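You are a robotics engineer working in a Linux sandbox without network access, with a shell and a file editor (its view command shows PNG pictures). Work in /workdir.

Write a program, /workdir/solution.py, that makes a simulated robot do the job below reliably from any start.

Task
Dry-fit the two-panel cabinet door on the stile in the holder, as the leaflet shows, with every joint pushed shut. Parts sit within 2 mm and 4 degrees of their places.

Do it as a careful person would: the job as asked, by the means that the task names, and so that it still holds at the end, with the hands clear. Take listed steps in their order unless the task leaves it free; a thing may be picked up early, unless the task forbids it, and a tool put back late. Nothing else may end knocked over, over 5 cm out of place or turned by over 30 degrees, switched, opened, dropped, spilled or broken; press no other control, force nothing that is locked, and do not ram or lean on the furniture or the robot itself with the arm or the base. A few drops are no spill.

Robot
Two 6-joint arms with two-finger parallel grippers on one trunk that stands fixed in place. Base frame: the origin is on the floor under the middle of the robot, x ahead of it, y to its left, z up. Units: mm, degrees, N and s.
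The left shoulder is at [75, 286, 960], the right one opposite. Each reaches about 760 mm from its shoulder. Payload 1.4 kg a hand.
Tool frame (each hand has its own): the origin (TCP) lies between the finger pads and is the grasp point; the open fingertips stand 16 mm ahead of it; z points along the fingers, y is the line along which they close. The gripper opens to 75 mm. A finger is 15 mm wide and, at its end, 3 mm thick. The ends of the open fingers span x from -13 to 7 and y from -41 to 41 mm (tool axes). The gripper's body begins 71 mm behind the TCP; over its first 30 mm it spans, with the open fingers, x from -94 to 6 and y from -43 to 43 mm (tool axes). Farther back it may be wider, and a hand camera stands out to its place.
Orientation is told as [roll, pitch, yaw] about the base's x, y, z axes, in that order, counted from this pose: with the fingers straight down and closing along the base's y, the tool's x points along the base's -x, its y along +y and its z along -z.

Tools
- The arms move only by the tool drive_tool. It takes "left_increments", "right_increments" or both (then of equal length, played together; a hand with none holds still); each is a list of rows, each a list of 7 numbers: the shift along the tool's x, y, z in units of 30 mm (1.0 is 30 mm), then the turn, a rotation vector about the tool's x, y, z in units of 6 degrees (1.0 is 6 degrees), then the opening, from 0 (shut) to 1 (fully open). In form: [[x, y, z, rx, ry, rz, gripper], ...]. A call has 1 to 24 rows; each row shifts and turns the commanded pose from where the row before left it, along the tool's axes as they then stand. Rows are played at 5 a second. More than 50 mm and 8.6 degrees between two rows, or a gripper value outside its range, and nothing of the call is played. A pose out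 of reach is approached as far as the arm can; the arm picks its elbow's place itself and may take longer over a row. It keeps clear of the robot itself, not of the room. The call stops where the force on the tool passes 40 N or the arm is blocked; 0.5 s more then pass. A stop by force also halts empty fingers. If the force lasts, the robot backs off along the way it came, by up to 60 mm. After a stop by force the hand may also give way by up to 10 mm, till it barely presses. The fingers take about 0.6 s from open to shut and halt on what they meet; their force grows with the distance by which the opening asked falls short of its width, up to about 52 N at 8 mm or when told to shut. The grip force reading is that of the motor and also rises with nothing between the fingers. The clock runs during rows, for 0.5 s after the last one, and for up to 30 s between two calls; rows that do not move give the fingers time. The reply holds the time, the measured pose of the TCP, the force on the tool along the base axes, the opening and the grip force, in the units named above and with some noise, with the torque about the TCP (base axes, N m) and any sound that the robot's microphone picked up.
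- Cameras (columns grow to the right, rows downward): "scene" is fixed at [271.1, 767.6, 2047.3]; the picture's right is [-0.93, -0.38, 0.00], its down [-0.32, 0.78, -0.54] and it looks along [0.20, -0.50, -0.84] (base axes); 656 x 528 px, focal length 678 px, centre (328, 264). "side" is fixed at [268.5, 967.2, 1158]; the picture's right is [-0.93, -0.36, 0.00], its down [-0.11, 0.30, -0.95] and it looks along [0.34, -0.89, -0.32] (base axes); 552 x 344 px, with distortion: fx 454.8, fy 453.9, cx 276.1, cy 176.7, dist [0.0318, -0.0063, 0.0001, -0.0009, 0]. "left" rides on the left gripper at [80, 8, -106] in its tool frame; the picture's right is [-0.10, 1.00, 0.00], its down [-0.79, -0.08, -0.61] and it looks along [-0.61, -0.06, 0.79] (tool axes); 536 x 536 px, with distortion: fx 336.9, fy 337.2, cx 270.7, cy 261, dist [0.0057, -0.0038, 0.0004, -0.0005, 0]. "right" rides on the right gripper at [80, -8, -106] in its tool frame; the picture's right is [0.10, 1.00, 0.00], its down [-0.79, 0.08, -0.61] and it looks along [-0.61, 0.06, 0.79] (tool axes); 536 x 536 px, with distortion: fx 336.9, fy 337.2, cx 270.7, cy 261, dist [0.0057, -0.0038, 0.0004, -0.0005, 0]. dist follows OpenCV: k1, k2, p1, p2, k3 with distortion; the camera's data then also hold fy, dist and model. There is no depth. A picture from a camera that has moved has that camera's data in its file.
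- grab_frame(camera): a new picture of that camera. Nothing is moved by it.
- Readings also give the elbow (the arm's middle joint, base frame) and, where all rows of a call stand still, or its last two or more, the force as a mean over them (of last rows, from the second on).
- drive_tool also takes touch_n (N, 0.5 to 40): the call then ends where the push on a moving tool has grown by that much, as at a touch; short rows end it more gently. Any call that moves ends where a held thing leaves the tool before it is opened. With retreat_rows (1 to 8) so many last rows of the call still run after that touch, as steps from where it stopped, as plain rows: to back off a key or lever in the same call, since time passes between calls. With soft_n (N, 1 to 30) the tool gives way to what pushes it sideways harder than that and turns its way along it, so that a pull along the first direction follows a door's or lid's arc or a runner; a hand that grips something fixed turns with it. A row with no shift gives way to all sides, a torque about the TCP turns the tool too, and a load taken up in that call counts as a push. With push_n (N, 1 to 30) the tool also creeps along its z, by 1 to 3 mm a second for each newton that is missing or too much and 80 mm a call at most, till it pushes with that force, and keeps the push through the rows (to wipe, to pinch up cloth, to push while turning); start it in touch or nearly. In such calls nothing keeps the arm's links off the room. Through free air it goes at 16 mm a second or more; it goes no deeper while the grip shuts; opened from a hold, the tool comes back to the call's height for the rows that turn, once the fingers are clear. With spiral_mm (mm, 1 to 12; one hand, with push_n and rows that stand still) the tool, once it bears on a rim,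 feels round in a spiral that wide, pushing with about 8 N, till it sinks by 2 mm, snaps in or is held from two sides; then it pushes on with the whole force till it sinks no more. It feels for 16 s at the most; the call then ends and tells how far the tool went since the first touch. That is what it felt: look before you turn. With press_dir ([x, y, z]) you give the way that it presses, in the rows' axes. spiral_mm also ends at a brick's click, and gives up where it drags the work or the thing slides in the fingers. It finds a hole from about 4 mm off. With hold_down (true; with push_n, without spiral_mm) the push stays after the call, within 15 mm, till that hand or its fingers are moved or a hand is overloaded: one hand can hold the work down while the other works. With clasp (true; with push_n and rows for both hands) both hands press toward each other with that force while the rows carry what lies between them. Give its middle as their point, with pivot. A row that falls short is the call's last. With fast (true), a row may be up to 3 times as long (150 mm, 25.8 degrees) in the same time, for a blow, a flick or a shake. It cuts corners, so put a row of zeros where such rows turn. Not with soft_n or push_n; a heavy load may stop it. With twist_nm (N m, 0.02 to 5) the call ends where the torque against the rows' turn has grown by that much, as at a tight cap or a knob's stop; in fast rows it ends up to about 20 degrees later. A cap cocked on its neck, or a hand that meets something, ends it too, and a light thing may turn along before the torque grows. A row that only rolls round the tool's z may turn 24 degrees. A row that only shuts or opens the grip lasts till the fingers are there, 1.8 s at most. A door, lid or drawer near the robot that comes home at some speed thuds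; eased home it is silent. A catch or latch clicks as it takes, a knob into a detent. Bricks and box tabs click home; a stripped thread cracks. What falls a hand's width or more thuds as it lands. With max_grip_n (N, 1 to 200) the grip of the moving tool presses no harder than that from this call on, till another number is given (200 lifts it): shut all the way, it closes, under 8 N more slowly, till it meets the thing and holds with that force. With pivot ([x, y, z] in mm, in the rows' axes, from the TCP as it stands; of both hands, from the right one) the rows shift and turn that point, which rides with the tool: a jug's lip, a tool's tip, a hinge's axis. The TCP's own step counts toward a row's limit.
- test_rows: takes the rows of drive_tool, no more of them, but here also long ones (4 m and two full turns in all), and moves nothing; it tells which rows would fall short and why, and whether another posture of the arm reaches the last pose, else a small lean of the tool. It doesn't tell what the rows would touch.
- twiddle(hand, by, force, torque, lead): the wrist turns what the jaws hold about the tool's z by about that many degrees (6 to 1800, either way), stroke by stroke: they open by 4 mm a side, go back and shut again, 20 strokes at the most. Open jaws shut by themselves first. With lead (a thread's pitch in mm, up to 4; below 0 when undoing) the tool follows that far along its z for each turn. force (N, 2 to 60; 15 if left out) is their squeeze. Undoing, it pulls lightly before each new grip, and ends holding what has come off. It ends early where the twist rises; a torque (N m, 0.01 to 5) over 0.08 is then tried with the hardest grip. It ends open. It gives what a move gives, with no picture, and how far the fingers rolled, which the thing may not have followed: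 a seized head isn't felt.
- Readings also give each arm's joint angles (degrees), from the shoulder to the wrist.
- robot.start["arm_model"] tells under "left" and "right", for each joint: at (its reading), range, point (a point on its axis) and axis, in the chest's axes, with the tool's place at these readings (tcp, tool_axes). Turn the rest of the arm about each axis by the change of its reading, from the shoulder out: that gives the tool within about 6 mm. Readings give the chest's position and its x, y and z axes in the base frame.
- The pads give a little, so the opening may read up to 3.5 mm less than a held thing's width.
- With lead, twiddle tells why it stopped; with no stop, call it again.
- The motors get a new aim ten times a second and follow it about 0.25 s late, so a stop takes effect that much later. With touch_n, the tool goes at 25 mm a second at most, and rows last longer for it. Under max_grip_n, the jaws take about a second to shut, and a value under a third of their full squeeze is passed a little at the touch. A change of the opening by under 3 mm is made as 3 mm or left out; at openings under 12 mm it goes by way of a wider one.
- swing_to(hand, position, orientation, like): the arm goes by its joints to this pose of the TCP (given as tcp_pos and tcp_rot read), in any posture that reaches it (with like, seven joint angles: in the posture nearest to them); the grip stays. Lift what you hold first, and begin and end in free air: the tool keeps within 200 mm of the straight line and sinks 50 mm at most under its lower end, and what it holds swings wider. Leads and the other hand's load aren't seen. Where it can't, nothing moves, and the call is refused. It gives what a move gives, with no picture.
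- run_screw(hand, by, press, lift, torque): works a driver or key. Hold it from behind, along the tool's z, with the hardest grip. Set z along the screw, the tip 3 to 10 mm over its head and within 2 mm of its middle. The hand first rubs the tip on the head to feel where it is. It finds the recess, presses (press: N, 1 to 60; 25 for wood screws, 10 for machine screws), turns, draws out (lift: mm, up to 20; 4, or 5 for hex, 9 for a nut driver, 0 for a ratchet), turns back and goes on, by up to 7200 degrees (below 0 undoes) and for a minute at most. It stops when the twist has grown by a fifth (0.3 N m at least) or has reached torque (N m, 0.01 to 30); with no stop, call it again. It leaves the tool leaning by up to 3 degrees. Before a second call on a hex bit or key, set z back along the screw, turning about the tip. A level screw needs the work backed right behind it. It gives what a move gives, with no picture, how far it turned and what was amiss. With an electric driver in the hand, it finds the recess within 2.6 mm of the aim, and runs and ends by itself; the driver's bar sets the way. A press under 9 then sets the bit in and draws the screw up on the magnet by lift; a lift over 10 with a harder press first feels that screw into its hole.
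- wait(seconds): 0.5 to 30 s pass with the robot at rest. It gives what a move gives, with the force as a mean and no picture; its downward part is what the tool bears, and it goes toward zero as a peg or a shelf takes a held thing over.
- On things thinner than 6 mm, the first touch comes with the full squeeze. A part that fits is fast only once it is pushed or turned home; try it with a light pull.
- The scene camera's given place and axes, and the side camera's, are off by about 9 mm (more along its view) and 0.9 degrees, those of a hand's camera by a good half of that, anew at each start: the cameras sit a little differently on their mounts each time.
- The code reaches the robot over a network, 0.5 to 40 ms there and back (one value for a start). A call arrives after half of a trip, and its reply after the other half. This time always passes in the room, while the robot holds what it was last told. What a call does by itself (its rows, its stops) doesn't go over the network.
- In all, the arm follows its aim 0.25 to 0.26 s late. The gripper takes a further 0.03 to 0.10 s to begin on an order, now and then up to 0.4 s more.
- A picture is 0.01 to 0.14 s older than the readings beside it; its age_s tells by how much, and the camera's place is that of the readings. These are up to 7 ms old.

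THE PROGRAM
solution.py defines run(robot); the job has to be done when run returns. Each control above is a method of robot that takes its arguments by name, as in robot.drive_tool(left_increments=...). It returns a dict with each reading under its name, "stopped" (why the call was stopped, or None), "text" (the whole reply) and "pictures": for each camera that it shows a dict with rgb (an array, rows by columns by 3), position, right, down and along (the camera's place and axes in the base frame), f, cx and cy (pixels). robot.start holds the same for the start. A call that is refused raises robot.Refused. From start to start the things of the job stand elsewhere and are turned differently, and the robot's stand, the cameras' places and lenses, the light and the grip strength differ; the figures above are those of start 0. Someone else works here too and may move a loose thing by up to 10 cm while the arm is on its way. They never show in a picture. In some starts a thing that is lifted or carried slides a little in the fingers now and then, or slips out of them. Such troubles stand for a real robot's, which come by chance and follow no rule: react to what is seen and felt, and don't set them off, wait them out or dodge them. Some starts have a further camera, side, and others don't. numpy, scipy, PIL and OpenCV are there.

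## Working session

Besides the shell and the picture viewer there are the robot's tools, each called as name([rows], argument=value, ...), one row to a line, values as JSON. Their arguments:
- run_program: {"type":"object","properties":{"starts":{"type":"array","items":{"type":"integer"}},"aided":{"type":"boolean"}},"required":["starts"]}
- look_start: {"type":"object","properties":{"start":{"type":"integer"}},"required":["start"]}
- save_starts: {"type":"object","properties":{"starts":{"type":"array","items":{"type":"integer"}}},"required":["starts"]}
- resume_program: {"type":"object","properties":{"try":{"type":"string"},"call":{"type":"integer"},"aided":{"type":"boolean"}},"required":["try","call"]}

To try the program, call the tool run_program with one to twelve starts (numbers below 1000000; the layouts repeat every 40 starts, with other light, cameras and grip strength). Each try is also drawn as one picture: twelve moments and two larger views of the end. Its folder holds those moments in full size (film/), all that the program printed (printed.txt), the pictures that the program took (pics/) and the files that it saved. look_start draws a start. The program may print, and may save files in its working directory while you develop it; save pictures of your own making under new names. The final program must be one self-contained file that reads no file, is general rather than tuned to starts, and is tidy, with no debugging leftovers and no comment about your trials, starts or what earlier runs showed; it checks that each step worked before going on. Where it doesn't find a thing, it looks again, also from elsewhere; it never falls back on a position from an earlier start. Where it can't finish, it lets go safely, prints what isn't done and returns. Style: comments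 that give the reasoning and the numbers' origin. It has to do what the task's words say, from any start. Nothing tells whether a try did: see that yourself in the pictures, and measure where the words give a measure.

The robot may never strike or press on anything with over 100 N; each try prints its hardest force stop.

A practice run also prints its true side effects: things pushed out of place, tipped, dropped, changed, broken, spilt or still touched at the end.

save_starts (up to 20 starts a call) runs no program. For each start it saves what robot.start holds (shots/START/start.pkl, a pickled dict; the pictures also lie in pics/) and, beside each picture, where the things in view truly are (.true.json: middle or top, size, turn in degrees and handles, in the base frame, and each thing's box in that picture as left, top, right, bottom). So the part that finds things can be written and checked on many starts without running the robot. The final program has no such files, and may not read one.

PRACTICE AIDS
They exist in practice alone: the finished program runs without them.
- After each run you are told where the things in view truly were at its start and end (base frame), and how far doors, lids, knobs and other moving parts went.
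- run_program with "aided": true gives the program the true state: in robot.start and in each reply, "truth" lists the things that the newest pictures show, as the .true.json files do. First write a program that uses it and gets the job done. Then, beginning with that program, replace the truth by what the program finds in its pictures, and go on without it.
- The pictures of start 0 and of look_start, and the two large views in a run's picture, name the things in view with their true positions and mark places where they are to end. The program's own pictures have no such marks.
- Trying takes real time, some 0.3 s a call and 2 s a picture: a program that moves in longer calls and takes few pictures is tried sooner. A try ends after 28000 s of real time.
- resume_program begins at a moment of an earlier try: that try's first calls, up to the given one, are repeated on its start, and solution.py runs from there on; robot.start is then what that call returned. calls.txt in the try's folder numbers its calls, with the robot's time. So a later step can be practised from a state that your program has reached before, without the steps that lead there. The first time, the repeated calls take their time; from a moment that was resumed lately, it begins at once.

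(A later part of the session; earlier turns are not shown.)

run_program(starts=[120,155,158,134,137,130,156,154,125,127,122,143], aided=true)

```text
start 120: the program ran to its end; ended at 2061 s after 1278 calls; force stops 0; side effects: none; picture: runs/047_start120/film.png
truly, at the start (base frame, mm): door stile middle [437.0, -79.0, 750.0], turned -94.0 degrees; narrow rail middle [562.0, 185.0, 750.0], turned -91.0 degrees; wide rail middle [493.0, 270.0, 750.0], turned -96.0 degrees; narrow rail middle [495.0, 394.0, 750.0], turned -75.0 degrees; beech tenon middle [421.0, -368.0, 765.0], turned -87.0 degrees; beech tenon middle [424.0, -433.0, 765.0], turned -87.0 degrees; beech tenon middle [471.0, -365.0, 765.0], turned -87.0 degrees; beech tenon middle [474.0, -431.0, 765.0], turned -87.0 degrees; beech tenon middle [521.0, -363.0, 765.0], turned -87.0 degrees; beech tenon middle [524.0, -429.0, 765.0], turned -87.0 degrees; door panel middle [760.0, -313.0, 818.0], turned -86.0 degrees; door panel middle [816.0, -308.0, 818.0], turned -86.0 degrees; door stile middle [666.0, -74.0, 774.0], turned 38.0 degrees; tenon block middle [472.0, -398.0, 749.0], turned -87.0 degrees
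truly, at the end (base frame, mm): door stile middle [647.0, -61.0, 949.0], turned -90.0 degrees; narrow rail middle [647.0, -218.0, 862.0], turned 90.0 degrees; wide rail middle [647.0, -60.0, 862.0], turned -90.0 degrees; narrow rail middle [647.0, 97.0, 862.0], turned -90.0 degrees; beech tenon middle [647.0, 98.0, 796.0], turned 90.0 degrees; beech tenon middle [647.0, -60.0, 797.0], turned -90.0 degrees; beech tenon middle [647.0, -218.0, 798.0], turned -90.0 degrees; beech tenon middle [647.0, -60.0, 927.0], turned -90.0 degrees; beech tenon middle [647.0, -219.0, 927.0], turned -89.0 degrees; door panel middle [647.0, -141.0, 861.0], turned -90.0 degrees; door panel middle [647.0, 22.0, 861.0], turned -90.0 degrees; door stile middle [647.0, -60.0, 774.0], turned 90.0 degrees
The door is together.
calls 1278 2610s

start 155: the program ran to its end; ended at 1988 s after 1360 calls; force stops 0; side effects: none; picture: runs/047_start155/film.png
truly, at the start (base frame, mm): door stile middle [490.0, -25.0, 750.0], turned -109.0 degrees; narrow rail middle [515.0, 221.0, 750.0], turned -75.0 degrees; wide rail middle [517.0, 330.0, 750.0], turned -94.0 degrees; narrow rail middle [531.0, 430.0, 750.0], turned -69.0 degrees; beech tenon middle [477.0, -350.0, 765.0], turned -70.0 degrees; beech tenon middle [499.0, -412.0, 765.0], turned -70.0 degrees; beech tenon middle [524.0, -333.0, 765.0], turned -70.0 degrees; beech tenon middle [546.0, -395.0, 765.0], turned -70.0 degrees; beech tenon middle [571.0, -315.0, 765.0], turned -70.0 degrees; beech tenon middle [593.0, -377.0, 765.0], turned -70.0 degrees; door panel middle [672.0, -321.0, 818.0], turned -77.0 degrees; door panel middle [727.0, -309.0, 818.0], turned -77.0 degrees; door stile middle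 [647.0, -10.0, 774.0], turned -90.0 degrees; tenon block middle [535.0, -364.0, 749.0], turned -70.0 degrees
truly, at the end (base frame, mm): door stile middle [647.0, -11.0, 950.0], turned -90.0 degrees; narrow rail middle [647.0, 147.0, 862.0], turned -90.0 degrees; wide rail middle [647.0, -11.0, 862.0], turned -90.0 degrees; narrow rail middle [647.0, -169.0, 862.0], turned 90.0 degrees; beech tenon middle [647.0, 147.0, 797.0], turned 90.0 degrees; beech tenon middle [647.0, -11.0, 797.0], turned -90.0 degrees; beech tenon middle [647.0, -169.0, 797.0], turned -90.0 degrees; beech tenon middle [647.0, 147.0, 927.0], turned -90.0 degrees; beech tenon middle [647.0, -11.0, 927.0], turned -90.0 degrees; beech tenon middle [647.0, -169.0, 928.0], turned -90.0 degrees; door panel middle [647.0, -93.0, 861.0], turned -90.0 degrees; door panel middle [647.0, 70.0, 861.0], turned 90.0 degrees; door stile middle [647.0, -11.0, 774.0], turned -90.0 degrees
The door is together.
calls 1360 2809s

start 158: the program ran to its end; ended at 2246 s after 1446 calls; force stops 0; side effects: none; picture: runs/047_start158/film.png
truly, at the start (base frame, mm): door stile middle [449.0, 53.0, 750.0], turned -84.0 degrees; narrow rail middle [502.0, 276.0, 750.0], turned -89.0 degrees; wide rail middle [485.0, 371.0, 750.0], turned -97.0 degrees; narrow rail middle [495.0, 497.0, 750.0], turned -55.0 degrees; beech tenon middle [451.0, -248.0, 765.0], turned -56.0 degrees; beech tenon middle [487.0, -303.0, 765.0], turned -56.0 degrees; beech tenon middle [492.0, -221.0, 765.0], turned -56.0 degrees; beech tenon middle [529.0, -276.0, 765.0], turned -56.0 degrees; beech tenon middle [534.0, -193.0, 765.0], turned -56.0 degrees; beech tenon middle [570.0, -248.0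, 765.0], turned -56.0 degrees; door panel middle [729.0, -288.0, 818.0], turned -88.0 degrees; door panel middle [785.0, -286.0, 818.0], turned -88.0 degrees; door stile middle [700.0, 250.0, 762.0], turned 119.0 degrees; tenon block middle [510.0, -248.0, 749.0], turned -56.0 degrees
truly, at the end (base frame, mm): door stile middle [646.0, 41.0, 950.0], turned -90.0 degrees; narrow rail middle [646.0, -117.0, 862.0], turned 90.0 degrees; wide rail middle [646.0, 41.0, 862.0], turned -90.0 degrees; narrow rail middle [646.0, 199.0, 862.0], turned -90.0 degrees; door panel middle [647.0, 123.0, 861.0], turned -90.0 degrees; door panel middle [646.0, -41.0, 861.0], turned -90.0 degrees; door stile middle [647.0, 41.0, 774.0], turned 90.0 degrees
The door is together.
calls 1446 2709s

start 134: the program ran to its end; ended at 5471 s after 1817 calls; force stops 0; side effects: none; picture: runs/047_start134/film.png
truly, at the start (base frame, mm): door stile middle [539.0, 69.0, 750.0], turned -88.0 degrees; narrow rail middle [472.0, 319.0, 750.0], turned -71.0 degrees; wide rail middle [522.0, 420.0, 750.0], turned -94.0 degrees; narrow rail middle [628.0, 565.0, 750.0], turned -115.0 degrees; beech tenon middle [455.0, -188.0, 765.0], turned -106.0 degrees; beech tenon middle [438.0, -252.0, 765.0], turned -106.0 degrees; beech tenon middle [504.0, -202.0, 765.0], turned -106.0 degrees; beech tenon middle [486.0, -265.0, 765.0], turned -106.0 degrees; beech tenon middle [552.0, -215.0, 765.0], turned -106.0 degrees; beech tenon middle [534.0, -279.0, 765.0], turned -106.0 degrees; door panel middle [625.0, -224.0, 818.0], turned -82.0 degrees; door panel middle [680.0, -216.0, 818.0], turned -82.0 degrees; door stile middle [806.0, -200.0, 762.0],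 turned 75.0 degrees; tenon block middle [495.0, -234.0, 749.0], turned -106.0 degrees
truly, at the end (base frame, mm): door stile middle [539.0, 69.0, 750.0], turned -88.0 degrees; narrow rail middle [472.0, 319.0, 750.0], turned -71.0 degrees; wide rail middle [522.0, 420.0, 750.0], turned -94.0 degrees; narrow rail middle [628.0, 565.0, 750.0], turned -115.0 degrees; beech tenon middle [455.0, -188.0, 765.0], turned -106.0 degrees; beech tenon middle [438.0, -252.0, 765.0], turned -106.0 degrees; beech tenon middle [504.0, -202.0, 765.0], turned -106.0 degrees; beech tenon middle [486.0, -265.0, 765.0], turned -106.0 degrees; beech tenon middle [552.0, -215.0, 765.0], turned -106.0 degrees; beech tenon middle [534.0, -279.0, 765.0], turned -106.0 degrees; door panel middle [625.0, -224.0, 818.0], turned -82.0 degrees; door panel middle [680.0, -216.0, 818.0], turned -82.0 degrees; door stile middle [774.0, -212.0, 750.0], turned 74.0 degrees; panel stand middle [655.0, -220.0, 753.0], turned -82.0 degrees; tenon block middle [495.0, -234.0, 749.0], turned -106.0 degrees; spray can middle [987.0, -400.0, 829.0], turned -78.0 degrees
EXC
calls 1817 4227s

start 137: the program ran to its end; ended at 3417 s after 1891 calls; force stops 0; side effects: none; picture: runs/047_start137/film.png
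truly, at the start (base frame, mm): door stile middle [499.0, 83.0, 750.0], turned -98.0 degrees; narrow rail middle [516.0, 341.0, 750.0], turned -89.0 degrees; wide rail middle [510.0, 415.0, 750.0], turned -93.0 degrees; narrow rail middle [573.0, 519.0, 750.0], turned -79.0 degrees; beech tenon middle [456.0, -181.0, 765.0], turned -85.0 degrees; beech tenon middle [462.0, -247.0, 765.0], turned -85.0 degrees; beech tenon middle [506.0, -177.0, 765.0], turned -85.0 degrees; beech tenon middle [512.0, -242.0, 765.0], turned -85.0 degrees; beech tenon middle [556.0, -172.0, 765.0], turned -85.0 degrees; beech tenon middle [561.0, -238.0, 765.0], turned -85.0 degrees; door panel middle [715.0, -245.0, 818.0], turned -83.0 degrees; door panel middle [770.0, -238.0, 818.0], turned -83.0 degrees; door stile middle [647.0, 90.0, 774.0], turned -90.0 degrees; tenon block middle [509.0, -210.0, 749.0], turned -85.0 degrees
truly, at the end (base frame, mm): door stile middle [646.0, 89.0, 960.0], turned -90.0 degrees; narrow rail middle [647.0, 248.0, 862.0], turned -90.0 degrees; wide rail middle [646.0, 91.0, 862.0], turned -90.0 degrees; narrow rail middle [647.0, -67.0, 862.0], turned 91.0 degrees; beech tenon middle [647.0, 248.0, 797.0], turned -90.0 degrees; beech tenon middle [647.0, 91.0, 796.0], turned 89.0 degrees; beech tenon middle [647.0, -68.0, 797.0], turned -91.0 degrees; beech tenon middle [647.0, 248.0, 926.0], turned -90.0 degrees; beech tenon middle [646.0, 91.0, 927.0], turned -90.0 degrees; beech tenon middle [647.0, -67.0, 927.0], turned -89.0 degrees; door panel middle [647.0, 172.0, 861.0], turned -90.0 degrees; door panel middle [647.0, 10.0, 861.0], turned -90.0 degrees; door stile middle [647.0, 90.0, 774.0], turned -90.0 degrees; lid middle [987.0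, -400.0, 913.0], turned -78.0 degrees; spray can middle [987.0, -400.0, 829.0], turned -78.0 degrees; panel stand middle [735.0, -197.0, 753.0], turned -124.0 degrees
EXC
calls 1891 4324s

start 130: the program ran to its end; ended at 2503 s after 1277 calls; force stops 0; side effects: none; picture: runs/047_start130/film.png
truly, at the start (base frame, mm): door stile middle [462.0, 114.0, 750.0], turned -91.0 degrees; narrow rail middle [471.0, 339.0, 750.0], turned -84.0 degrees; wide rail middle [487.0, 417.0, 750.0], turned -94.0 degrees; narrow rail middle [552.0, 557.0, 750.0], turned -112.0 degrees; beech tenon middle [418.0, -165.0, 765.0], turned -112.0 degrees; beech tenon middle [393.0, -226.0, 765.0], turned -112.0 degrees; beech tenon middle [465.0, -184.0, 765.0], turned -112.0 degrees; beech tenon middle [440.0, -245.0, 765.0], turned -112.0 degrees; beech tenon middle [511.0, -203.0, 765.0], turned -112.0 degrees; beech tenon middle [486.0, -264.0, 765.0], turned -112.0 degrees; door panel middle [675.0, -217.0, 818.0], turned -88.0 degrees; door panel middle [731.0, -216.0, 818.0], turned -88.0 degrees; door stile middle [343.0, 134.0, 762.0], turned -91.0 degrees; tenon block middle [452.0, -215.0, 749.0], turned -112.0 degrees
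truly, at the end (base frame, mm): door stile middle [597.0, 90.0, 774.0], turned 90.0 degrees; narrow rail middle [597.0, 249.0, 862.0], turned -90.0 degrees; wide rail middle [597.0, 92.0, 862.0], turned -91.0 degrees; narrow rail middle [597.0, -66.0, 862.0], turned 89.0 degrees; beech tenon middle [583.0, 504.0, 744.0], turned -107.0 degrees; beech tenon middle [597.0, 248.0, 797.0], turned -90.0 degrees; beech tenon middle [597.0, -67.0, 796.0], turned -91.0 degrees; beech tenon middle [597.0, 91.0, 796.0], turned -91.0 degrees; beech tenon middle [510.0, -202.0, 765.0], turned -112.0 degrees; beech tenon middle [485.0, -263.0, 765.0], turned -112.0 degrees; door panel middle [597.0, 172.0, 861.0], turned -90.0 degrees; door panel middle [597.0, 10.0, 861.0], turned -90.0 degrees; door stile middle [343.0, 134.0, 762.0], turned -91.0 degrees; leaflet middle [904.0, 380.0, 873.0], turned -92.0 degrees
EXC
calls 1276 2679s

start 156: the program ran to its end; ended at 1780 s after 1035 calls; force stops 0; side effects: none; picture: runs/047_start156/film.png
truly, at the start (base frame, mm): door stile middle [488.0, -104.0, 750.0], turned -83.0 degrees; narrow rail middle [424.0, 133.0, 750.0], turned -83.0 degrees; wide rail middle [510.0, 212.0, 750.0], turned -90.0 degrees; narrow rail middle [479.0, 326.0, 750.0], turned -65.0 degrees; beech tenon middle [377.0, -353.0, 765.0], turned -86.0 degrees; beech tenon middle [381.0, -419.0, 765.0], turned -86.0 degrees; beech tenon middle [427.0, -350.0, 765.0], turned -86.0 degrees; beech tenon middle [431.0, -415.0, 765.0], turned -86.0 degrees; beech tenon middle [477.0, -346.0, 765.0], turned -86.0 degrees; beech tenon middle [481.0, -412.0, 765.0], turned -86.0 degrees; door panel middle [697.0, -314.0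, 818.0], turned -77.0 degrees; door panel middle [751.0, -301.0, 818.0], turned -77.0 degrees; door stile middle [597.0, -110.0, 774.0], turned -90.0 degrees; tenon block middle [429.0, -382.0, 749.0], turned -86.0 degrees
truly, at the end (base frame, mm): door stile middle [597.0, -110.0, 949.0], turned -90.0 degrees; narrow rail middle [597.0, 48.0, 862.0], turned -90.0 degrees; wide rail middle [597.0, -110.0, 862.0], turned -91.0 degrees; narrow rail middle [597.0, -267.0, 862.0], turned 90.0 degrees; beech tenon middle [597.0, 47.0, 796.0], turned -91.0 degrees; beech tenon middle [597.0, -111.0, 797.0], turned -91.0 degrees; beech tenon middle [597.0, -268.0, 797.0], turned -90.0 degrees; beech tenon middle [597.0, 47.0, 927.0], turned -90.0 degrees; beech tenon middle [597.0, -110.0, 927.0], turned -91.0 degrees; beech tenon middle [597.0, -267.0, 926.0], turned -89.0 degrees; door panel middle [597.0, -191.0, 861.0], turned 90.0 degrees; door panel middle [597.0, -28.0, 861.0], turned -90.0 degrees; door stile middle [597.0, -110.0, 774.0], turned -90.0 degrees
The door is together.
not done: the panels' stand is not back in its place
calls 1035 2187s

start 154: the program ran to its end; ended at 1432 s after 881 calls; force stops 0; side effects: none; picture: runs/047_start154/film.png
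truly, at the start (base frame, mm): door stile middle [438.0, 46.0, 750.0], turned -89.0 degrees; narrow rail middle [484.0, 294.0, 750.0], turned -86.0 degrees; wide rail middle [429.0, 378.0, 750.0], turned -98.0 degrees; narrow rail middle [546.0, 493.0, 750.0], turned -83.0 degrees; beech tenon middle [363.0, -279.0, 765.0], turned -69.0 degrees; beech tenon middle [387.0, -340.0, 765.0], turned -69.0 degrees; beech tenon middle [409.0, -261.0, 765.0], turned -69.0 degrees; beech tenon middle [433.0, -322.0, 765.0], turned -69.0 degrees; beech tenon middle [456.0, -243.0, 765.0], turned -69.0 degrees; beech tenon middle [480.0, -304.0, 765.0], turned -69.0 degrees; door panel middle [581.0, -335.0, 818.0], turned -58.0 degrees; door panel middle [628.0, -305.0, 818.0], turned -58.0 degrees; door stile middle [631.0, 14.0, 750.0], turned -95.0 degrees; tenon block middle [421.0, -292.0, 749.0], turned -69.0 degrees; panel stand middle [607.0, -319.0, 753.0], turned -58.0 degrees
truly, at the end (base frame, mm): door stile middle [547.0, 41.0, 950.0], turned -90.0 degrees; narrow rail middle [547.0, 198.0, 862.0], turned -89.0 degrees; wide rail middle [547.0, 41.0, 862.0], turned -91.0 degrees; narrow rail middle [547.0, -117.0, 862.0], turned 90.0 degrees; beech tenon middle [547.0, 199.0, 796.0], turned -90.0 degrees; beech tenon middle [547.0, 40.0, 797.0], turned -92.0 degrees; beech tenon middle [547.0, -118.0, 796.0], turned -90.0 degrees; beech tenon middle [547.0, 199.0, 927.0], turned 90.0 degrees; beech tenon middle [547.0, 40.0, 927.0], turned -91.0 degrees; beech tenon middle [547.0, -118.0, 926.0], turned -88.0 degrees; door panel middle [547.0, 123.0, 861.0], turned 90.0 degrees; door panel middle [547.0, -40.0, 861.0], turned 90.0 degrees; door stile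 middle [547.0, 40.0, 774.0], turned -90.0 degrees
The door is together.
calls 881 1901s

start 125: the program ran to its end; ended at 1667 s after 1041 calls; force stops 0; side effects: none; picture: runs/047_start125/film.png
truly, at the start (base frame, mm): door stile middle [433.0, -93.0, 750.0], turned -90.0 degrees; narrow rail middle [440.0, 172.0, 750.0], turned -96.0 degrees; wide rail middle [434.0, 273.0, 750.0], turned -97.0 degrees; narrow rail middle [559.0, 406.0, 750.0], turned -97.0 degrees; beech tenon middle [425.0, -340.0, 765.0], turned -126.0 degrees; beech tenon middle [387.0, -394.0, 765.0], turned -126.0 degrees; beech tenon middle [466.0, -369.0, 765.0], turned -126.0 degrees; beech tenon middle [428.0, -423.0, 765.0], turned -126.0 degrees; beech tenon middle [507.0, -398.0, 765.0], turned -126.0 degrees; beech tenon middle [468.0, -452.0, 765.0], turned -126.0 degrees; door panel middle [646.0, -363.0, 818.0], turned -79.0 degrees; door panel middle [701.0, -352.0, 818.0], turned -79.0 degrees; door stile middle [587.0, -35.0, 774.0], turned 126.0 degrees; tenon block middle [447.0, -396.0, 749.0], turned -126.0 degrees
truly, at the end (base frame, mm): door stile middle [597.0, -60.0, 949.0], turned -90.0 degrees; narrow rail middle [597.0, 97.0, 862.0], turned -89.0 degrees; wide rail middle [597.0, -60.0, 862.0], turned -90.0 degrees; narrow rail middle [597.0, -218.0, 862.0], turned 90.0 degrees; beech tenon middle [597.0, -60.0, 796.0], turned -91.0 degrees; beech tenon middle [597.0, 97.0, 797.0], turned -90.0 degrees; beech tenon middle [597.0, 98.0, 926.0], turned -92.0 degrees; beech tenon middle [597.0, -217.0, 797.0], turned -90.0 degrees; beech tenon middle [597.0, -218.0, 926.0], turned -89.0 degrees; beech tenon middle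 [597.0, -61.0, 927.0], turned -90.0 degrees; door panel middle [597.0, -142.0, 861.0], turned 90.0 degrees; door panel middle [597.0, 22.0, 861.0], turned 90.0 degrees; door stile middle [597.0, -60.0, 774.0], turned -90.0 degrees
The door is together.
calls 1041 2090s

start 127: the program ran to its end; ended at 3581 s after 1598 calls; force stops 0; side effects: none; picture: runs/047_start127/film.png
truly, at the start (base frame, mm): door stile middle [384.0, 4.0, 750.0], turned -88.0 degrees; narrow rail middle [431.0, 239.0, 750.0], turned -102.0 degrees; wide rail middle [513.0, 370.0, 750.0], turned -81.0 degrees; narrow rail middle [550.0, 488.0, 750.0], turned -61.0 degrees; beech tenon middle [437.0, -278.0, 765.0], turned -73.0 degrees; beech tenon middle [455.0, -341.0, 765.0], turned -73.0 degrees; beech tenon middle [485.0, -264.0, 765.0], turned -73.0 degrees; beech tenon middle [503.0, -327.0, 765.0], turned -73.0 degrees; beech tenon middle [532.0, -250.0, 765.0], turned -73.0 degrees; beech tenon middle [551.0, -313.0, 765.0], turned -73.0 degrees; door panel middle [680.0, -214.0, 818.0], turned -129.0 degrees; door panel middle [724.0, -249.0, 818.0], turned -129.0 degrees; door stile middle [639.0, 50.0, 774.0], turned 38.0 degrees; tenon block middle [494.0, -295.0, 749.0], turned -73.0 degrees
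truly, at the end (base frame, mm): door stile middle [384.0, 4.0, 750.0], turned -88.0 degrees; narrow rail middle [596.0, 199.0, 862.0], turned -89.0 degrees; wide rail middle [596.0, 41.0, 863.0], turned -90.0 degrees; narrow rail middle [596.0, -119.0, 862.0], turned 89.0 degrees; beech tenon middle [504.0, -327.0, 765.0], turned -74.0 degrees; beech tenon middle [533.0, -250.0, 765.0], turned -74.0 degrees; beech tenon middle [552.0, -313.0, 765.0], turned -74.0 degrees; door panel middle [596.0, 123.0, 862.0], turned -90.0 degrees; door panel middle [597.0, -40.0, 866.0], turned -90.0 degrees; door stile middle [597.0, 40.0, 774.0], turned 90.0 degrees; lid middle [937.0, -450.0, 913.0], turned -78.0 degrees; tenon block middle [494.0, -296.0, 749.0], turned -74.0 degrees; panel stand middle [704.0, -234.0, 753.0], turned -129.0 degrees; spray can middle [937.0, -450.0, 829.0], turned -78.0 degrees; plywood end middle [644.0, -895.0, 800.0], turned 0.0 degrees
EXC
calls 1598 3399s

start 122: the program ran to its end; ended at 3777 s after 1924 calls; force stops 0; side effects: none; picture: runs/047_start122/film.png
truly, at the start (base frame, mm): door stile middle [373.0, -102.0, 750.0], turned -91.0 degrees; narrow rail middle [433.0, 140.0, 750.0], turned -105.0 degrees; wide rail middle [431.0, 231.0, 750.0], turned -96.0 degrees; narrow rail middle [396.0, 347.0, 750.0], turned -108.0 degrees; beech tenon middle [366.0, -373.0, 765.0], turned -70.0 degrees; beech tenon middle [388.0, -435.0, 765.0], turned -70.0 degrees; beech tenon middle [413.0, -356.0, 765.0], turned -70.0 degrees; beech tenon middle [435.0, -418.0, 765.0], turned -70.0 degrees; beech tenon middle [460.0, -339.0, 765.0], turned -70.0 degrees; beech tenon middle [482.0, -402.0,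 765.0], turned -70.0 degrees; door panel middle [652.0, -315.0, 818.0], turned -111.0 degrees; door panel middle [704.0, -334.0, 818.0], turned -111.0 degrees; door stile middle [617.0, -134.0, 773.0], turned -160.0 degrees; tenon block middle [424.0, -387.0, 749.0], turned -70.0 degrees
truly, at the end (base frame, mm): door stile middle [547.0, -110.0, 949.0], turned -90.0 degrees; narrow rail middle [547.0, -268.0, 862.0], turned 90.0 degrees; wide rail middle [547.0, -109.0, 862.0], turned -90.0 degrees; narrow rail middle [546.0, 48.0, 862.0], turned -88.0 degrees; door panel middle [547.0, -191.0, 861.0], turned -90.0 degrees; door panel middle [547.0, -28.0, 861.0], turned -90.0 degrees; door stile middle [547.0, -110.0, 774.0], turned -90.0 degrees
The door is together.
calls 1924 4126s

start 143: the program ran to its end; ended at 1816 s after 1068 calls; force stops 0; side effects: none; picture: runs/047_start143/film.png
truly, at the start (base frame, mm): door stile middle [400.0, -65.0, 750.0], turned -100.0 degrees; narrow rail middle [417.0, 200.0, 750.0], turned -108.0 degrees; wide rail middle [467.0, 289.0, 750.0], turned -89.0 degrees; narrow rail middle [442.0, 408.0, 750.0], turned -96.0 degrees; beech tenon middle [333.0, -325.0, 765.0], turned -74.0 degrees; beech tenon middle [351.0, -389.0, 765.0], turned -74.0 degrees; beech tenon middle [381.0, -312.0, 765.0], turned -74.0 degrees; beech tenon middle [399.0, -375.0, 765.0], turned -74.0 degrees; beech tenon middle [430.0, -298.0, 765.0], turned -74.0 degrees; beech tenon middle [447.0, -362.0, 765.0], turned -74.0 degrees; door panel middle [629.0, -396.0, 818.0], turned -73.0 degrees; door panel middle [682.0, -379.0, 818.0], turned -73.0 degrees; door stile middle [640.0, -93.0, 762.0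], turned -98.0 degrees; tenon block middle [390.0, -343.0, 749.0], turned -74.0 degrees
truly, at the end (base frame, mm): door stile middle [547.0, -58.0, 949.0], turned -90.0 degrees; narrow rail middle [547.0, -216.0, 862.0], turned 90.0 degrees; wide rail middle [547.0, -59.0, 862.0], turned -90.0 degrees; narrow rail middle [547.0, 99.0, 862.0], turned -90.0 degrees; door panel middle [547.0, -140.0, 861.0], turned 90.0 degrees; door panel middle [547.0, 23.0, 861.0], turned -90.0 degrees; door stile middle [547.0, -60.0, 774.0], turned -90.0 degrees
The door is together.
calls 1068 2263s
```

```bash
cd /workdir; for s in 120 155 158 134 137 130 156 154 125 127 122 143; do echo "--- $s"; ./trc $s | grep "SETBACK\|=====\|Error" | awk '/=====/{h=$3" "$4" "$5; next} {print h" | "$0}' | cut -c1-150; done
```

```text
--- 120
right panel  | [573] SETBACK the right arm was stopped: stopped in row 11 (right hand): the held thing left the tool; the commanded pose is now the me
--- 155
right panel  | [389] SETBACK the jaws did not close on the panel
upper stile  | [980] SETBACK the stile does not go in
upper stile  | [1146] SETBACK the stile does not go in
--- 158
middle rail  | [514] SETBACK the rail is not where it should be
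upper stile  | [1368] SETBACK the stile is not where it should be
upper stile  | [1401] SETBACK the left arm does not reach
--- 134
lower stile  | [190] SETBACK the stile keeps changing hands
lower stile  | [340] SETBACK the stile keeps changing hands
lower stile  | [465] SETBACK the stile keeps changing hands
lower stile  | [582] SETBACK the stile keeps changing hands
lower stile  | [814] SETBACK the stile keeps changing hands
lower stile  | [1067] SETBACK the stile keeps changing hands
lower stile  | [1314] SETBACK the stile keeps changing hands
lower stile  | [1564] SETBACK the stile keeps changing hands
lower stile  | [1817] SETBACK the stile keeps changing hands
--- 137
lower left tenon | [78] SETBACK the left arm does not reach
upper stile  | [1030] SETBACK the stile does not go in
upper stile  | [1203] SETBACK the stile does not go in
upper stile  | [1381] SETBACK the stile does not go in
upper stile  | [1567] SETBACK the stile is not in its seat
upper stile  | [1653] SETBACK not found: stile
upper stile  | [1730] SETBACK not found: stile
upper stile  | [1810] SETBACK not found: stile
upper stile  | [1891] SETBACK not found: stile
--- 130
lower middle tenon | [203] SETBACK something holds the left arm back
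lower middle tenon | [235] SETBACK the tenon is not where it should be
middle rail  | [432] SETBACK the rail is not where it should be
left panel  | [808] SETBACK the left arm does not reach
right panel  | [893] SETBACK the panel is gone from its seat
right panel  | [989] SETBACK not found: panel
right panel  | [1086] SETBACK not found: panel
right panel  | [1181] SETBACK not found: panel
right panel  | [1276] SETBACK not found: panel
--- 156
lower left tenon | [121] SETBACK the right arm does not reach
middle rail  | [341] SETBACK the rail is not where it should be
right panel  | [489] SETBACK the jaws did not close on the panel
upper stile  | [1022] SETBACK no hand reaches where the stand has to be pushed
upper stile  | [1027] SETBACK no hand reaches where the stand has to be pushed
upper stile  | [1030] SETBACK no hand reaches where the stand has to be pushed
upper stile  | [1033] SETBACK no hand reaches where the stand has to be pushed
--- 154
--- 125
--- 127
middle rail  | [333] SETBACK the rail is not where it should be
right panel  | [885] SETBACK the panel is gone from its seat
right panel  | [995] SETBACK not found: panel
right panel  | [1105] SETBACK not found: panel
right panel  | [1208] SETBACK not found: panel
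right panel  | [1307] SETBACK not found: panel
right panel  | [1405] SETBACK not found: panel
right panel  | [1505] SETBACK not found: panel
right panel  | [1598] SETBACK not found: panel
--- 122
lower stile  | [173] SETBACK not found: stile
lower stile  | [406] SETBACK the lower stile has not gone into its seat
upper stile  | [1385] SETBACK the stile is not in its seat
upper stile  | [1454] SETBACK not found: stile
upper stile  | [1532] SETBACK not found: stile
upper stile  | [1592] SETBACK not found: stile
upper stile  | [1652] SETBACK not found: stile
upper stile  | [1729] SETBACK the stile is not where it should be
--- 143
upper left tenon | [686] SETBACK the left arm was stopped: stopped in row 22 (left hand): the held thing left the tool; the commanded pose is now the 
```

```bash
cd /workdir; f(){ ./trc $1 | grep -v "still\|] groove\|] above" | awk -F'[][]' -v a=$2 -v b=$3 '$2>=a && $2<=b' | cut -c1-${4:-190}; }; f 130 770 900 | grep -v "] look" ; echo; f 130 880 895 260 | grep "] look"; echo ------; f 127 845 890 | grep -v "] look"; f 127 880 886 260 | grep "] look"
```

```text
[771] dab 0 [-2.6 0.4 -3.6] [3. 1. -1.2]
[776] dab 0 [-2.7 -0.2 0.3] [5.9 2.4 -1.5]
[778] entered [0.2 0.1 131.4 0.2 0.5 130.3] [5.9 2.4 -1.5] [0.7 0.4]
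[781] entered [0.7 -0.5 120.6 0.7 -0.7 121.] [3.4 1.4 -1.] [4.5 4.6]
[781] sunk in 4.5 14 121.04747048433165 [4.2 0.4 -0.6 0. 0.2 0.3]
[784] stood up 0 11.0 [-1.1 3.5 0.9 -0.1 0. -0.5] 19.67951582956266
[787] followed [-29.6 0.7 2. -4.6 -10.5 -11.5 -10.2 -11.4 -18.7 -22. -24.5 -37. -39.3 -41. -43.9 -47.3 -47.9] [0.1 0. 5.3 0.1 0. 6.3]
[789] seated left panel [0.5 3.2 3.1 0.2 -3.4 7.2] [0. -0.1]
[789] joggle left 0.6 [15.6 0. 70. 0. 140. 0.] {'lean': 10, 'slant': 0, 'spare': 25.0, 'cost': 0.16000000000000003}
[803] pinched 6.3
[804] raised [0.2 -4.2 1.5 1.1 -0.3 -1.1] [([596.0, 172.0, 868.0], -90.0, 2), ([709.0, -222.0, 818.0], -120.0, 6), ([691.0, -209.0, 753.0], -120.0, 0)]
[806] let down [-6.5 -0.6 -6.9 0. -0.6 -0.5] [([598.0, 171.0, 869.0], -90.0, 0), ([709.0, -222.0, 818.0], -120.0, 6), ([691.0, -209.0, 753.0], -120.0, 0)]
[808] PRINT setback: the left arm does not reach
[808] SETBACK the left arm does not reach
[814] ===== left panel
[820] seated left panel [0.3 -0.4 2.2 0.3 -0.1 2.2] [0.2 0.4]
[820] true 2.2140248026366294 [([597.0, 171.0, 861.0], -90.0, 0)]
[820] ===== right panel
[823] show L180
[823] plan 1.6 right [37.2 0. 4.4 147.4 -0. -103.2] {'lean': 0, 'slant': 0, 'spare': 20, 'cost': 0.0} (np.float64(10.0), 133)
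[835] clamped 5.2 [-1. 0. -0.1 0. 0. -0.]
[836] MOVED panel stand [-3. 1. 0. 0.]
[837] lifted True [704. -226.1 855.4] [-0.5 -0.9 0.] [-0.1 0.1 1.] [([705.0, -221.0, 855.0], -120.0, 6)]
[837] plan 1.5 right [35. 0. 4.9 146.9 0.2 -103.9] None (np.float64(10.0), 133)
[842] line 7 [-1.8 -0.8 9.5 -0.6 -0.8 8.8]
[849] line 4 [-0.6 0.2 4.1 -0.6 0.2 5.3]
[856] line 4 [0.9 1.4 2.7 1.1 1.4 2.9]
[861] line 4 [-0.7 0.7 0.8 -0.7 0.7 0.8]
[868] line 4 [0.4 -0.2 3.7 0.6 -0.2 3.8]
[873] cant [-0.5 -0.4 0. -0.8 -0.6 0.]
[878] dab 0 [-0.7 0.2 -0.5] [2.8 -0.5 -1.]
[882] dab 0 [-0.9 -0.1 2.6] [-3.5 -0.6 -1.1]
[884] entered [2.9 1.1 133.8 2.9 1.3 133.4] [-3.5 -0.6 -1.1] [-0.3 -0.2]
[887] entered [3.4 -0.3 118.5 3.4 -0. 120.1] [-2.5 -0.6 -1.4] [3.9 4.7]
[887] sunk in 4.5 14 120.1321973308844 [6.5 -0.3 0.4 0.2 0.4 0.2]
[890] stood up 5 15.334955325933382 [0.4 -1.1 -0.4 -0.1 0.1 -0.4] 23.282749252691758
[893] followed [-35.5 -0. -6.2 -14.2 -22.6 -23.8 -22.5 -32. -34.7 -42.6 -42.7 -47.8 -55.4 -53.9 -56. -55.6 -56.] [0.2 -0. 2.6 0.1 -0. 4.3]
[893] PRINT setback: the panel is gone from its seat
[893] SETBACK the panel is gone from its seat
[899] ===== right panel
[900] find panel 0.07 [590.6 7.4 860.3 3.4 -3.4 -90.8]

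[884] look L189 ['left', 'right'] True sup 0.82/509 | panel 0.76/195 [-0.2 0. -1. -0.1 0.2 -0.1] | stile 0.85/311 [-0.2 -0. 0. 0. -0. -0.] | rail 0.60/11 [0. -0. 0. 0. 0. -0.1] | rail 0.90/91 [-0.1 0. 0. -0.1 0. -1.] | rail 0.87/156 [0. -0.
[887] look L190 ['left', 'right'] True sup 0.71/471 | panel 0.77/152 [-0.6 -0.1 -0.8 -0.2 0.4 -0.1] | stile 0.68/315 [0.1 -0. 0.2 0.1 -0. -0.] | rail 0.36/25 [-0. -0. 0. 0.4 0. -0.2] | rail 0.80/83 [0.1 -0. 0. -0.5 0. -1.2] | rail 0.81/148 
[893] look L191 ['left', 'right'] False sup 0.44/432 | stile 0.44/430 [0. 0. 0. 0. 0. 0.] | rail 0.44/12 [0. 0. 0. 0. 0. 0.] | rail 0.74/112 [0. 0. 0. 0. 0. 0.] | rail 0.32/247 [0. 0. 0. 0. 0. 0.] | panel 0.32/50 [0. 0. 0. 0. 0. 0.] | rail 
------
[847] line 4 [1.1 -0. 10.9 1.3 -0. 11.]
[852] line 4 [0.1 -0.6 -1.4 0. -0.6 -1.2]
[852] cant [-0.6 -0.4 0.1 -0.6 -0.4 0.1]
[855] dab 0 [6. 1.1 6.1] [2.2 1.1 2.]
[856] dab 1.2 [0.9 0.1 5.3] [0.5 -1.4 2.7]
[862] dab 0 [1.9 -0.5 5.9] [-1.3 0.2 0.4]
[863] dab 1.2 [2.2 -1.5 4.9] [-2.1 0.6 0.8]
[869] dab 0 [1.1 -2.3 -0.5] [-10.6 2.2 -2.3]
[874] dab 0 [2.1 -0.8 -0.6] [3.7 0.1 0.6]
[876] entered [1. 0.7 133.4 0.9 1.2 129.7] [3.7 0.1 0.6] [-0.5 -0.3]
[879] entered [2.9 -0. 118.5 2.8 -0.1 121.3] [-9.9 0.5 -2.4] [3.5 3.7]
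[879] sunk in 4.5 14 121.29027344113562 [4.7 -1.7 0.2 0.2 0.4 0.1]
[882] stood up 5 15.334955325933382 [0.4 -1. -1.2 0.1 -0.1 -0.4] 18.52708044929392
[885] followed [-26.1 -8.4 -5.6 -8.9 -14.8 -18.3 -19.4 -19.6 -19.3 -18.2 -24.6 -30.8 -30.7 -33. -25.5 -22.2 -21.6] [0.1 -0. 7.4 0.1 0. 8.6]
[885] PRINT setback: the panel is gone from its seat
[885] SETBACK the panel is gone from its seat
[885] look L178 ['left', 'right'] False sup 0.46/360 | stile 0.46/360 [0. 0. 0. 0. 0. 0.] | rail 0.22/8 [0. 0. 0. 0. 0. 0.] | rail 0.56/103 [0. 0. 0. 0. 0. 0.] | rail 0.47/198 [0. 0. 0. 0. 0. 0.] | panel 0.20/44 [0. 0. 0. 0. 0. 0.] | rail 0
```

```bash
cd /workdir; ./mo 130 190 191 -s 0.75; cp dev/m.png dev/m1.png; ./mo 127 178 -s 0.9
```

```text
(no output)
```

View /workdir/dev/m1.png

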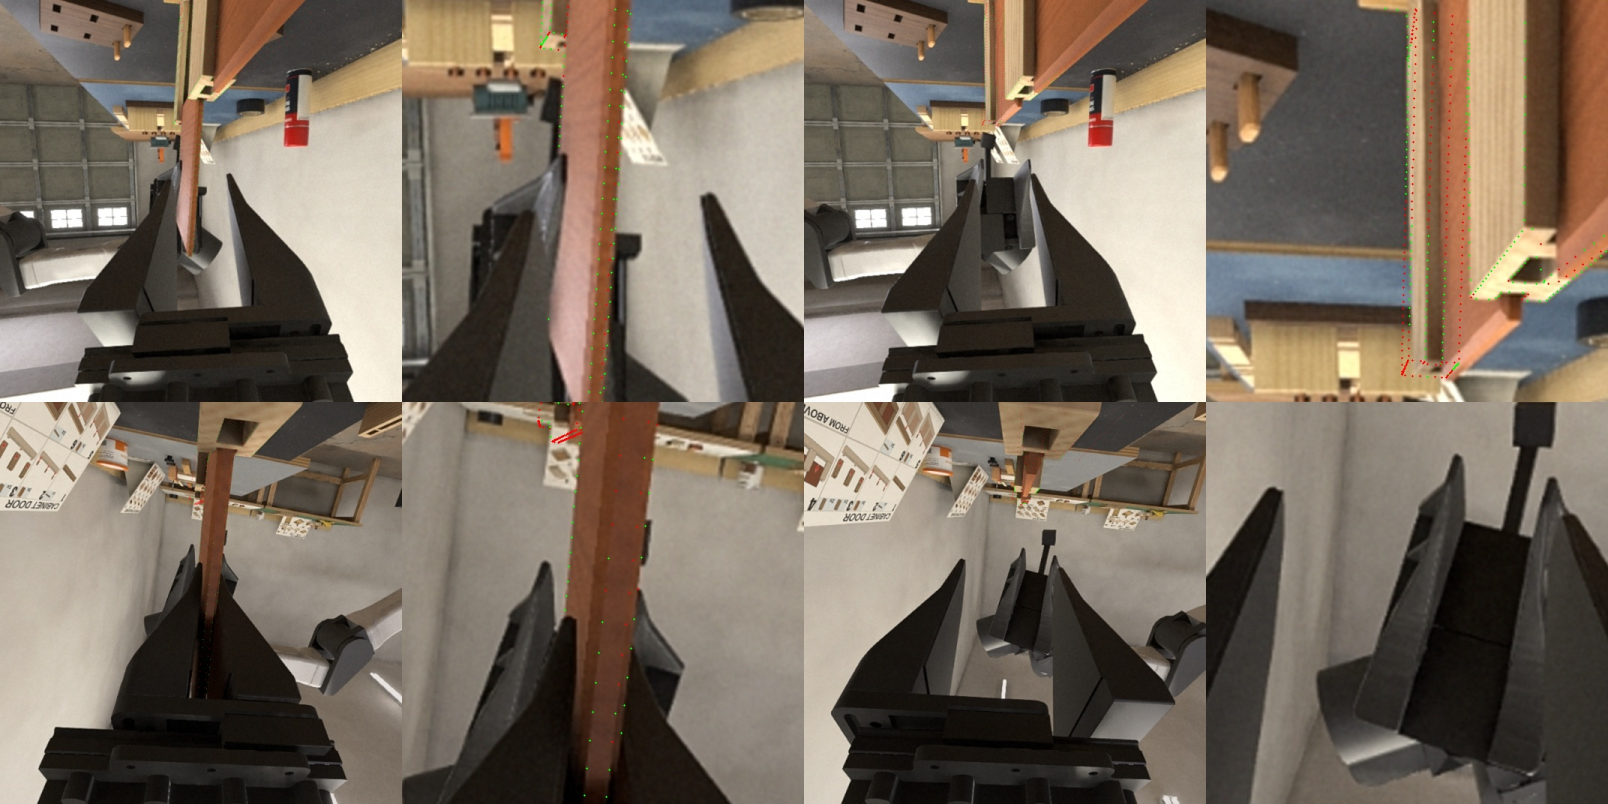

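```bash
cd /workdir; f(){ ./trc $1 | grep -v "still\|] groove\|] above" | awk -F'[][]' -v a=$2 -v b=$3 '$2>=a && $2<=b' | cut -c1-${4:-190}; }; f 155 840 1360 170 | grep -v "] look\|show"
```

```text
[842] down [1.1 0.6 21.9 1.1 0.8 20.5] [-2. -0.6 0.5]
[846] entered [0.3 -2.2 5.2 -0.1 2.6 21.] [2.6 0.9 -1.] [0.3 0.2 -0.]
[849] line 7 [-3.2 -1. -20.3 3.4 -0.4 -0.6]
[856] line 4 [0.5 -2.8 6.2 -3.5 -2.8 3.1]
[863] line 4 [-0.9 1.3 1. 0.8 1.4 0.3]
[870] line 4 [0. -0.2 0.5 -0.1 -0.2 0.]
[871] down [0.4 0.3 21.6 0.4 0.2 20.3] [-1.2 -1. -0.5]
[875] entered [0.6 -0.8 18.7 0.6 1.1 20.6] [-0.1 0.5 -0.3] [-0.1 -0.7 -0.3]
[878] line 7 [-2.6 -1.2 -2.4 -1. -1.1 -0.]
[885] line 4 [1.3 -1. 3.4 1.1 -1. 4.1]
[890] line 4 [1.1 -1.4 -1.4 0.3 -1.4 -1.1]
[893] line 4 [1. -1.1 0. 0.2 -1.1 0.1]
[897] line 4 [0.4 -0.3 0.1 -0.1 -0.3 0.]
[898] down [0.4 0.8 21.8 0.4 2.2 20.4] [-0.8 0.9 0.4]
[902] entered [-0.6 -2.2 18.6 -0.7 1.7 20.5] [0.1 0.4 -1.6] [-0.2 -0.5 -0.2]
[905] line 7 [-2. 0.1 -5.7 2.3 0.2 -2.3]
[912] line 4 [4. -1.3 6.2 1.1 -1.3 5.3]
[919] line 4 [-1.7 1.1 0. 0.8 1.2 -0.3]
[926] line 4 [0.3 -0.2 -0.2 -0.3 -0.2 -0.3]
[927] down [0.5 -0.7 22.3 0.5 -1.3 20.4] [-0.9 -0.9 0.]
[931] entered [0.2 -3.1 18.6 0.2 -1.3 20.7] [1.6 1.2 -1.1] [-0.4 -0.6 -0.3]
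[934] line 7 [-2.7 1.3 -2.7 -2. 1.3 0.4]
[939] line 4 [0.6 -0.5 3.7 0.9 -0.5 3.8]
[946] line 4 [0.8 -1.6 -2.2 0.4 -1.6 -1.4]
[950] line 4 [0.6 -0.2 -0.4 -0.4 -0.2 -0.8]
[951] down [1.9 -0.4 20.9 1.9 0.4 20.1] [-2.1 -0.5 0.6]
[955] entered [0.7 -3.2 18.5 0.6 0.5 19.5] [0.8 0.1 -0.1] [-0.3 -0.6 -0.2]
[958] line 7 [-5.2 -3.1 -4.1 -0.7 -3. -1.4]
[963] line 4 [3.4 -0.8 3.7 0.4 -0.8 3.7]
[970] line 4 [-2.3 1.1 -0.8 0.6 1.2 -0.5]
[974] line 4 [-0.1 -0.1 0.4 -0.5 -0.1 1.1]
[975] down [-2. 0.8 21.6 -2. 0.3 20.3] [-1.2 -0.5 0.2]
[979] entered [-1.5 1.5 16.8 -1.5 1.2 20.6] [5.3 2.5 -3.] [0.1 -0.5 -0.1]
[980] PRINT setback: the stile does not go in
[980] SETBACK the stile does not go in
[986] ===== upper stile
[991] check grip [103.6 103.6 106.1] [8.9 0.1 -1.7 0.1 -0. -0.]
[991] plan 1.8 right [45.2 12. -0.2 89.1 -12.1 -11.9] None (np.float64(-0.0), 17)
[995] line 7 [-3.3 -5.4 12.3 -2. -5.4 11.5]
[1000] line 4 [1.5 -1.7 3.2 0.9 -1.7 2.4]
[1003] line 4 [0. 0.1 0.6 -0.1 0.1 0.2]
[1004] down [-0.7 -0.6 22.4 -0.7 0.5 20.9] [-0.7 0.4 -0.7]
[1008] entered [-1.2 -1.6 18.2 -1.2 0.2 21.1] [0. -0.2 0.1] [-0.9 -0.6 -0.7]
[1011] line 7 [-3.2 0.9 -4.5 -0.1 0.9 -0.8]
[1015] line 4 [-0.4 0.3 3.4 -0.4 0.3 3.3]
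[1022] line 4 [-0.3 0.4 0. -0.2 0.4 -0.4]
[1023] down [-0.2 0.6 20.9 -0.2 0.1 21.] [-1.8 -1. -0.5]
[1027] entered [-0.1 -0.9 0.5 -0.7 1. 21.1] [-0.1 -0.8 0.1] [-0.7 -0.7 -0.8]
[1030] line 7 [-3.3 0.4 -17. -1.2 1.1 4.6]
[1037] line 4 [-1.2 -0.7 3.7 0.2 -0.7 2.8]
[1043] line 4 [1.2 -1. -0.6 0.7 -1. -0.2]
[1050] line 4 [0.2 0.1 4. -0.2 0.1 2.2]
[1053] line 4 [0.4 0.3 1.2 0. 0.3 0.8]
[1054] down [-0.5 0.8 21.1 -0.5 1.7 20.9] [-0.9 -1.8 -0.8]
[1058] entered [-0.4 -1.3 0.6 -1. 1.8 21.3] [0. 0. -0.3] [-0.8 -0.9 -1.]
[1061] line 7 [-0. 0.1 -15.8 3. 0.8 6.8]
[1067] line 4 [-1.2 -1.9 2. -0.9 -1.9 1.5]
[1071] line 4 [0.1 -0.3 0.7 1.2 -0.3 0.4]
[1074] line 4 [-0.6 0.2 -0.8 1.1 0.2 -1.2]
[1079] line 4 [0.3 -0.8 -0.3 -0.6 -0.8 -0.7]
[1080] down [-0.1 -1.3 21.8 -0.1 -1.2 20.9] [0.5 -0.2 0.3]
[1084] entered [-0.4 -1. 2.6 -1. -0.8 22.3] [2.1 0.9 1.6] [-0.5 -0.2 -0.9]
[1087] line 7 [-1.1 1.3 -12.7 -2. 1.8 6.9]
[1094] line 4 [-3.1 -0.3 2.7 -1. -0.3 2.1]
[1099] line 4 [-0.8 0.5 -0. 0.6 0.5 0.]
[1100] down [1.4 0.6 19.8 1.4 0.8 19.1] [-2.9 -1.2 -0.6]
[1104] entered [1.7 -0.4 20. 1.4 0.5 6.6] [-0.2 0.6 -1.1] [-1.2 -1. -1.2]
[1107] line 7 [-0.9 -3.4 6.3 0.5 -3.1 -7.1]
[1114] line 4 [0. -1.1 1.5 1.4 -1.1 2.2]
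[1121] line 4 [-1.1 1. -0.5 0.7 1. 0.6]
[1128] line 4 [1. -1.1 1. -0.7 -1.1 1.7]
[1135] line 4 [-0.8 0.7 -0.6 0.7 0.7 -0.6]
[1141] down [-1.7 -0.8 22.6 -1.7 0.9 20.5] [0. -0.6 -0.1]
[1145] entered [-2.3 -1.4 18.1 -2.3 1.3 21.] [-0.5 -1. -0.2] [-1.1 -0.8 -0.8]
[1146] PRINT setback: the stile does not go in
[1146] SETBACK the stile does not go in
[1152] ===== upper stile
[1157] check grip [97. 50.1 95. 29.4 68.8 67.9 64.5 24.1 88.4 23.5 76.5 78.1 5.3] [4.6 0. -2.1 0.4 -0. -0.1]
[1157] plan 2.1 right [45.1 11.8 -0.2 88.9 -12.3 -12.1] None (np.float64(-0.0), 14)
[1161] line 7 [-2.3 -4.3 9.6 1. -4.2 10.2]
[1168] line 4 [3. -1.3 1.4 0.5 -1.3 3.1]
[1175] line 4 [1.2 -0.2 3.7 -0.5 -0.2 2.8]
[1179] line 4 [-1.1 0.8 -1.5 -0.2 0.8 -1.1]
[1186] line 4 [1.1 -0.7 4.1 -0.7 -0.7 2.]
[1190] down [-0.8 0. 22.5 -0.9 0.6 20.7] [-0.9 -1.8 1.2]
[1194] entered [-0.2 -1. 0.5 -0.8 1.1 21.1] [0.9 0.4 -0.5] [-1. -0.9 -0.8]
[1197] line 7 [-0.9 -0.2 -13.9 0.3 0.4 6.6]
[1200] line 4 [-1.8 1.1 2.6 -0.2 1.1 2.]
[1207] line 4 [1.1 -0.7 -0.4 0.9 -0.7 0.6]
[1211] line 4 [1.1 -1.4 -0.2 0.4 -1.4 -0.3]
[1218] line 4 [0.3 -0.4 -2. 0.1 -0.4 -1.9]
[1219] down [0.5 0.5 21. 0.5 0.9 20.4] [1.1 0. -0.1]
[1223] entered [0.1 -1. 0.6 -0.5 1. 21.] [0.5 0. -1.3] [-0.6 -0.7 -1.]
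[1226] line 7 [-3.4 0.4 -17.7 -0.3 1.1 4.]
[1233] line 4 [-2.6 -0.4 3.9 0.3 -0.3 2.8]
[1240] line 4 [2.2 -1.7 -0.9 0.2 -1.7 0.1]
[1247] line 4 [-0.6 0.8 2.7 0.3 0.8 2.5]
[1248] down [0.7 1.2 18.7 0.7 1.9 20.9] [-0.6 0.1 -0.2]
[1252] entered [-0.2 -0.9 0.4 -0.8 2.1 21.1] [-2. -0.9 -0.2] [-1.2 -1.5 -1.3]
[1255] line 7 [0.3 0.1 -13.7 4.4 0.9 8.4]
[1262] line 4 [2.4 -2. 6.5 -1.1 -2. 4.9]
[1266] line 4 [0.5 -0.7 1.5 0.7 -0.7 1.3]
[1267] down [0.4 -1.1 18.8 0.4 -0.4 20.8] [0.2 -0.5 0.1]
[1271] entered [-0.3 -1. 1.6 -0.8 0. 21.1] [-0.6 -0.4 -0.5] [-0.6 -0.5 -0.9]
[1274] line 7 [-1.4 1.4 -13.6 0.1 2. 7.3]
[1278] line 4 [-1.7 0.1 3.3 0.2 0.1 2.7]
[1283] line 4 [0.8 -0.9 0.4 0.4 -0.9 1.]
[1287] line 4 [0.9 -1.1 0.3 0.1 -1.1 0.2]
[1294] line 4 [0.4 -0.8 -1.9 -0.2 -0.8 -1.6]
[1295] down [1.8 0.9 18.7 1.8 0.3 18.] [-2. -1. -0.4]
[1299] entered [0.4 -0.5 10.2 0.4 -0.3 11.8] [1.1 0.2 -0.2] [-0.9 -0.8 -0.9]
[1301] drive_tool ["right hand out of reach, approached as far as the arm can: row 1 (row 1: the arm can't take that pose from this posture; short by 0.0 mm and 3.0 degre
[1304] seated upper stile [-0.4 -0.3 0.1 -0.4 -0.3 1.1] [-1.1 -0.8 -1.3]
[1325] press right 157.5 18 give 6.9 pitch 90 sunk 0.6 [0. 0. 0. 0. 0. 0.] [-3.1 3. -0.1] [-0.2 -0.2 -0.3]
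[1328] seated upper stile [-0.2 -0.3 -0.4 -0.2 -0.3 0.5] [-0.7 -0.7 -0.9]
[1328] true 0.4112705822399052 [([647.0, -11.0, 950.0], -90.0, 180)]
[1328] ===== upper stile
[1330] seated upper stile [-0.2 -0.2 -0.3 -0.2 -0.3 0.5] [-0.7 -0.7 -0.9]
[1330] true 0.40995490958374536 [([647.0, -11.0, 950.0], -90.0, 180)]
[1332] seated upper stile [-0.2 -0.1 -0.3 -0.2 -0.3 0.5] [-0.6 -0.6 -0.8]
[1332] PRINT The door is together.
[1337] put back 1.54 [24.7 -14.7 1.1 -0.3 0.4 46.2]
[1337] poke 0.98 right 70 [-0.3 1. 0.] [-37.5 -50. 4.] [-39.3 -56.8 16.1 -130.5 75.3 10.4]
[1350] MOVED panel stand [37. 39. 0. -20.]
[1351] MOVED panel stand [6. 4. 0. -4.]
[1351] stroke 70 [722.1 -304. 754. 0. 0. -55.] [-5.8 0.2 0. -0.7 -0.6 -0.2]
[1358] examine stand right share 0.95/155 like 1.00 [739.4 -305.6 753.4 -0.4 0.1 -53.8]
[1358] put back 0.76 [-6.6 36.2 0. -0.8 -0. 22.8]
```

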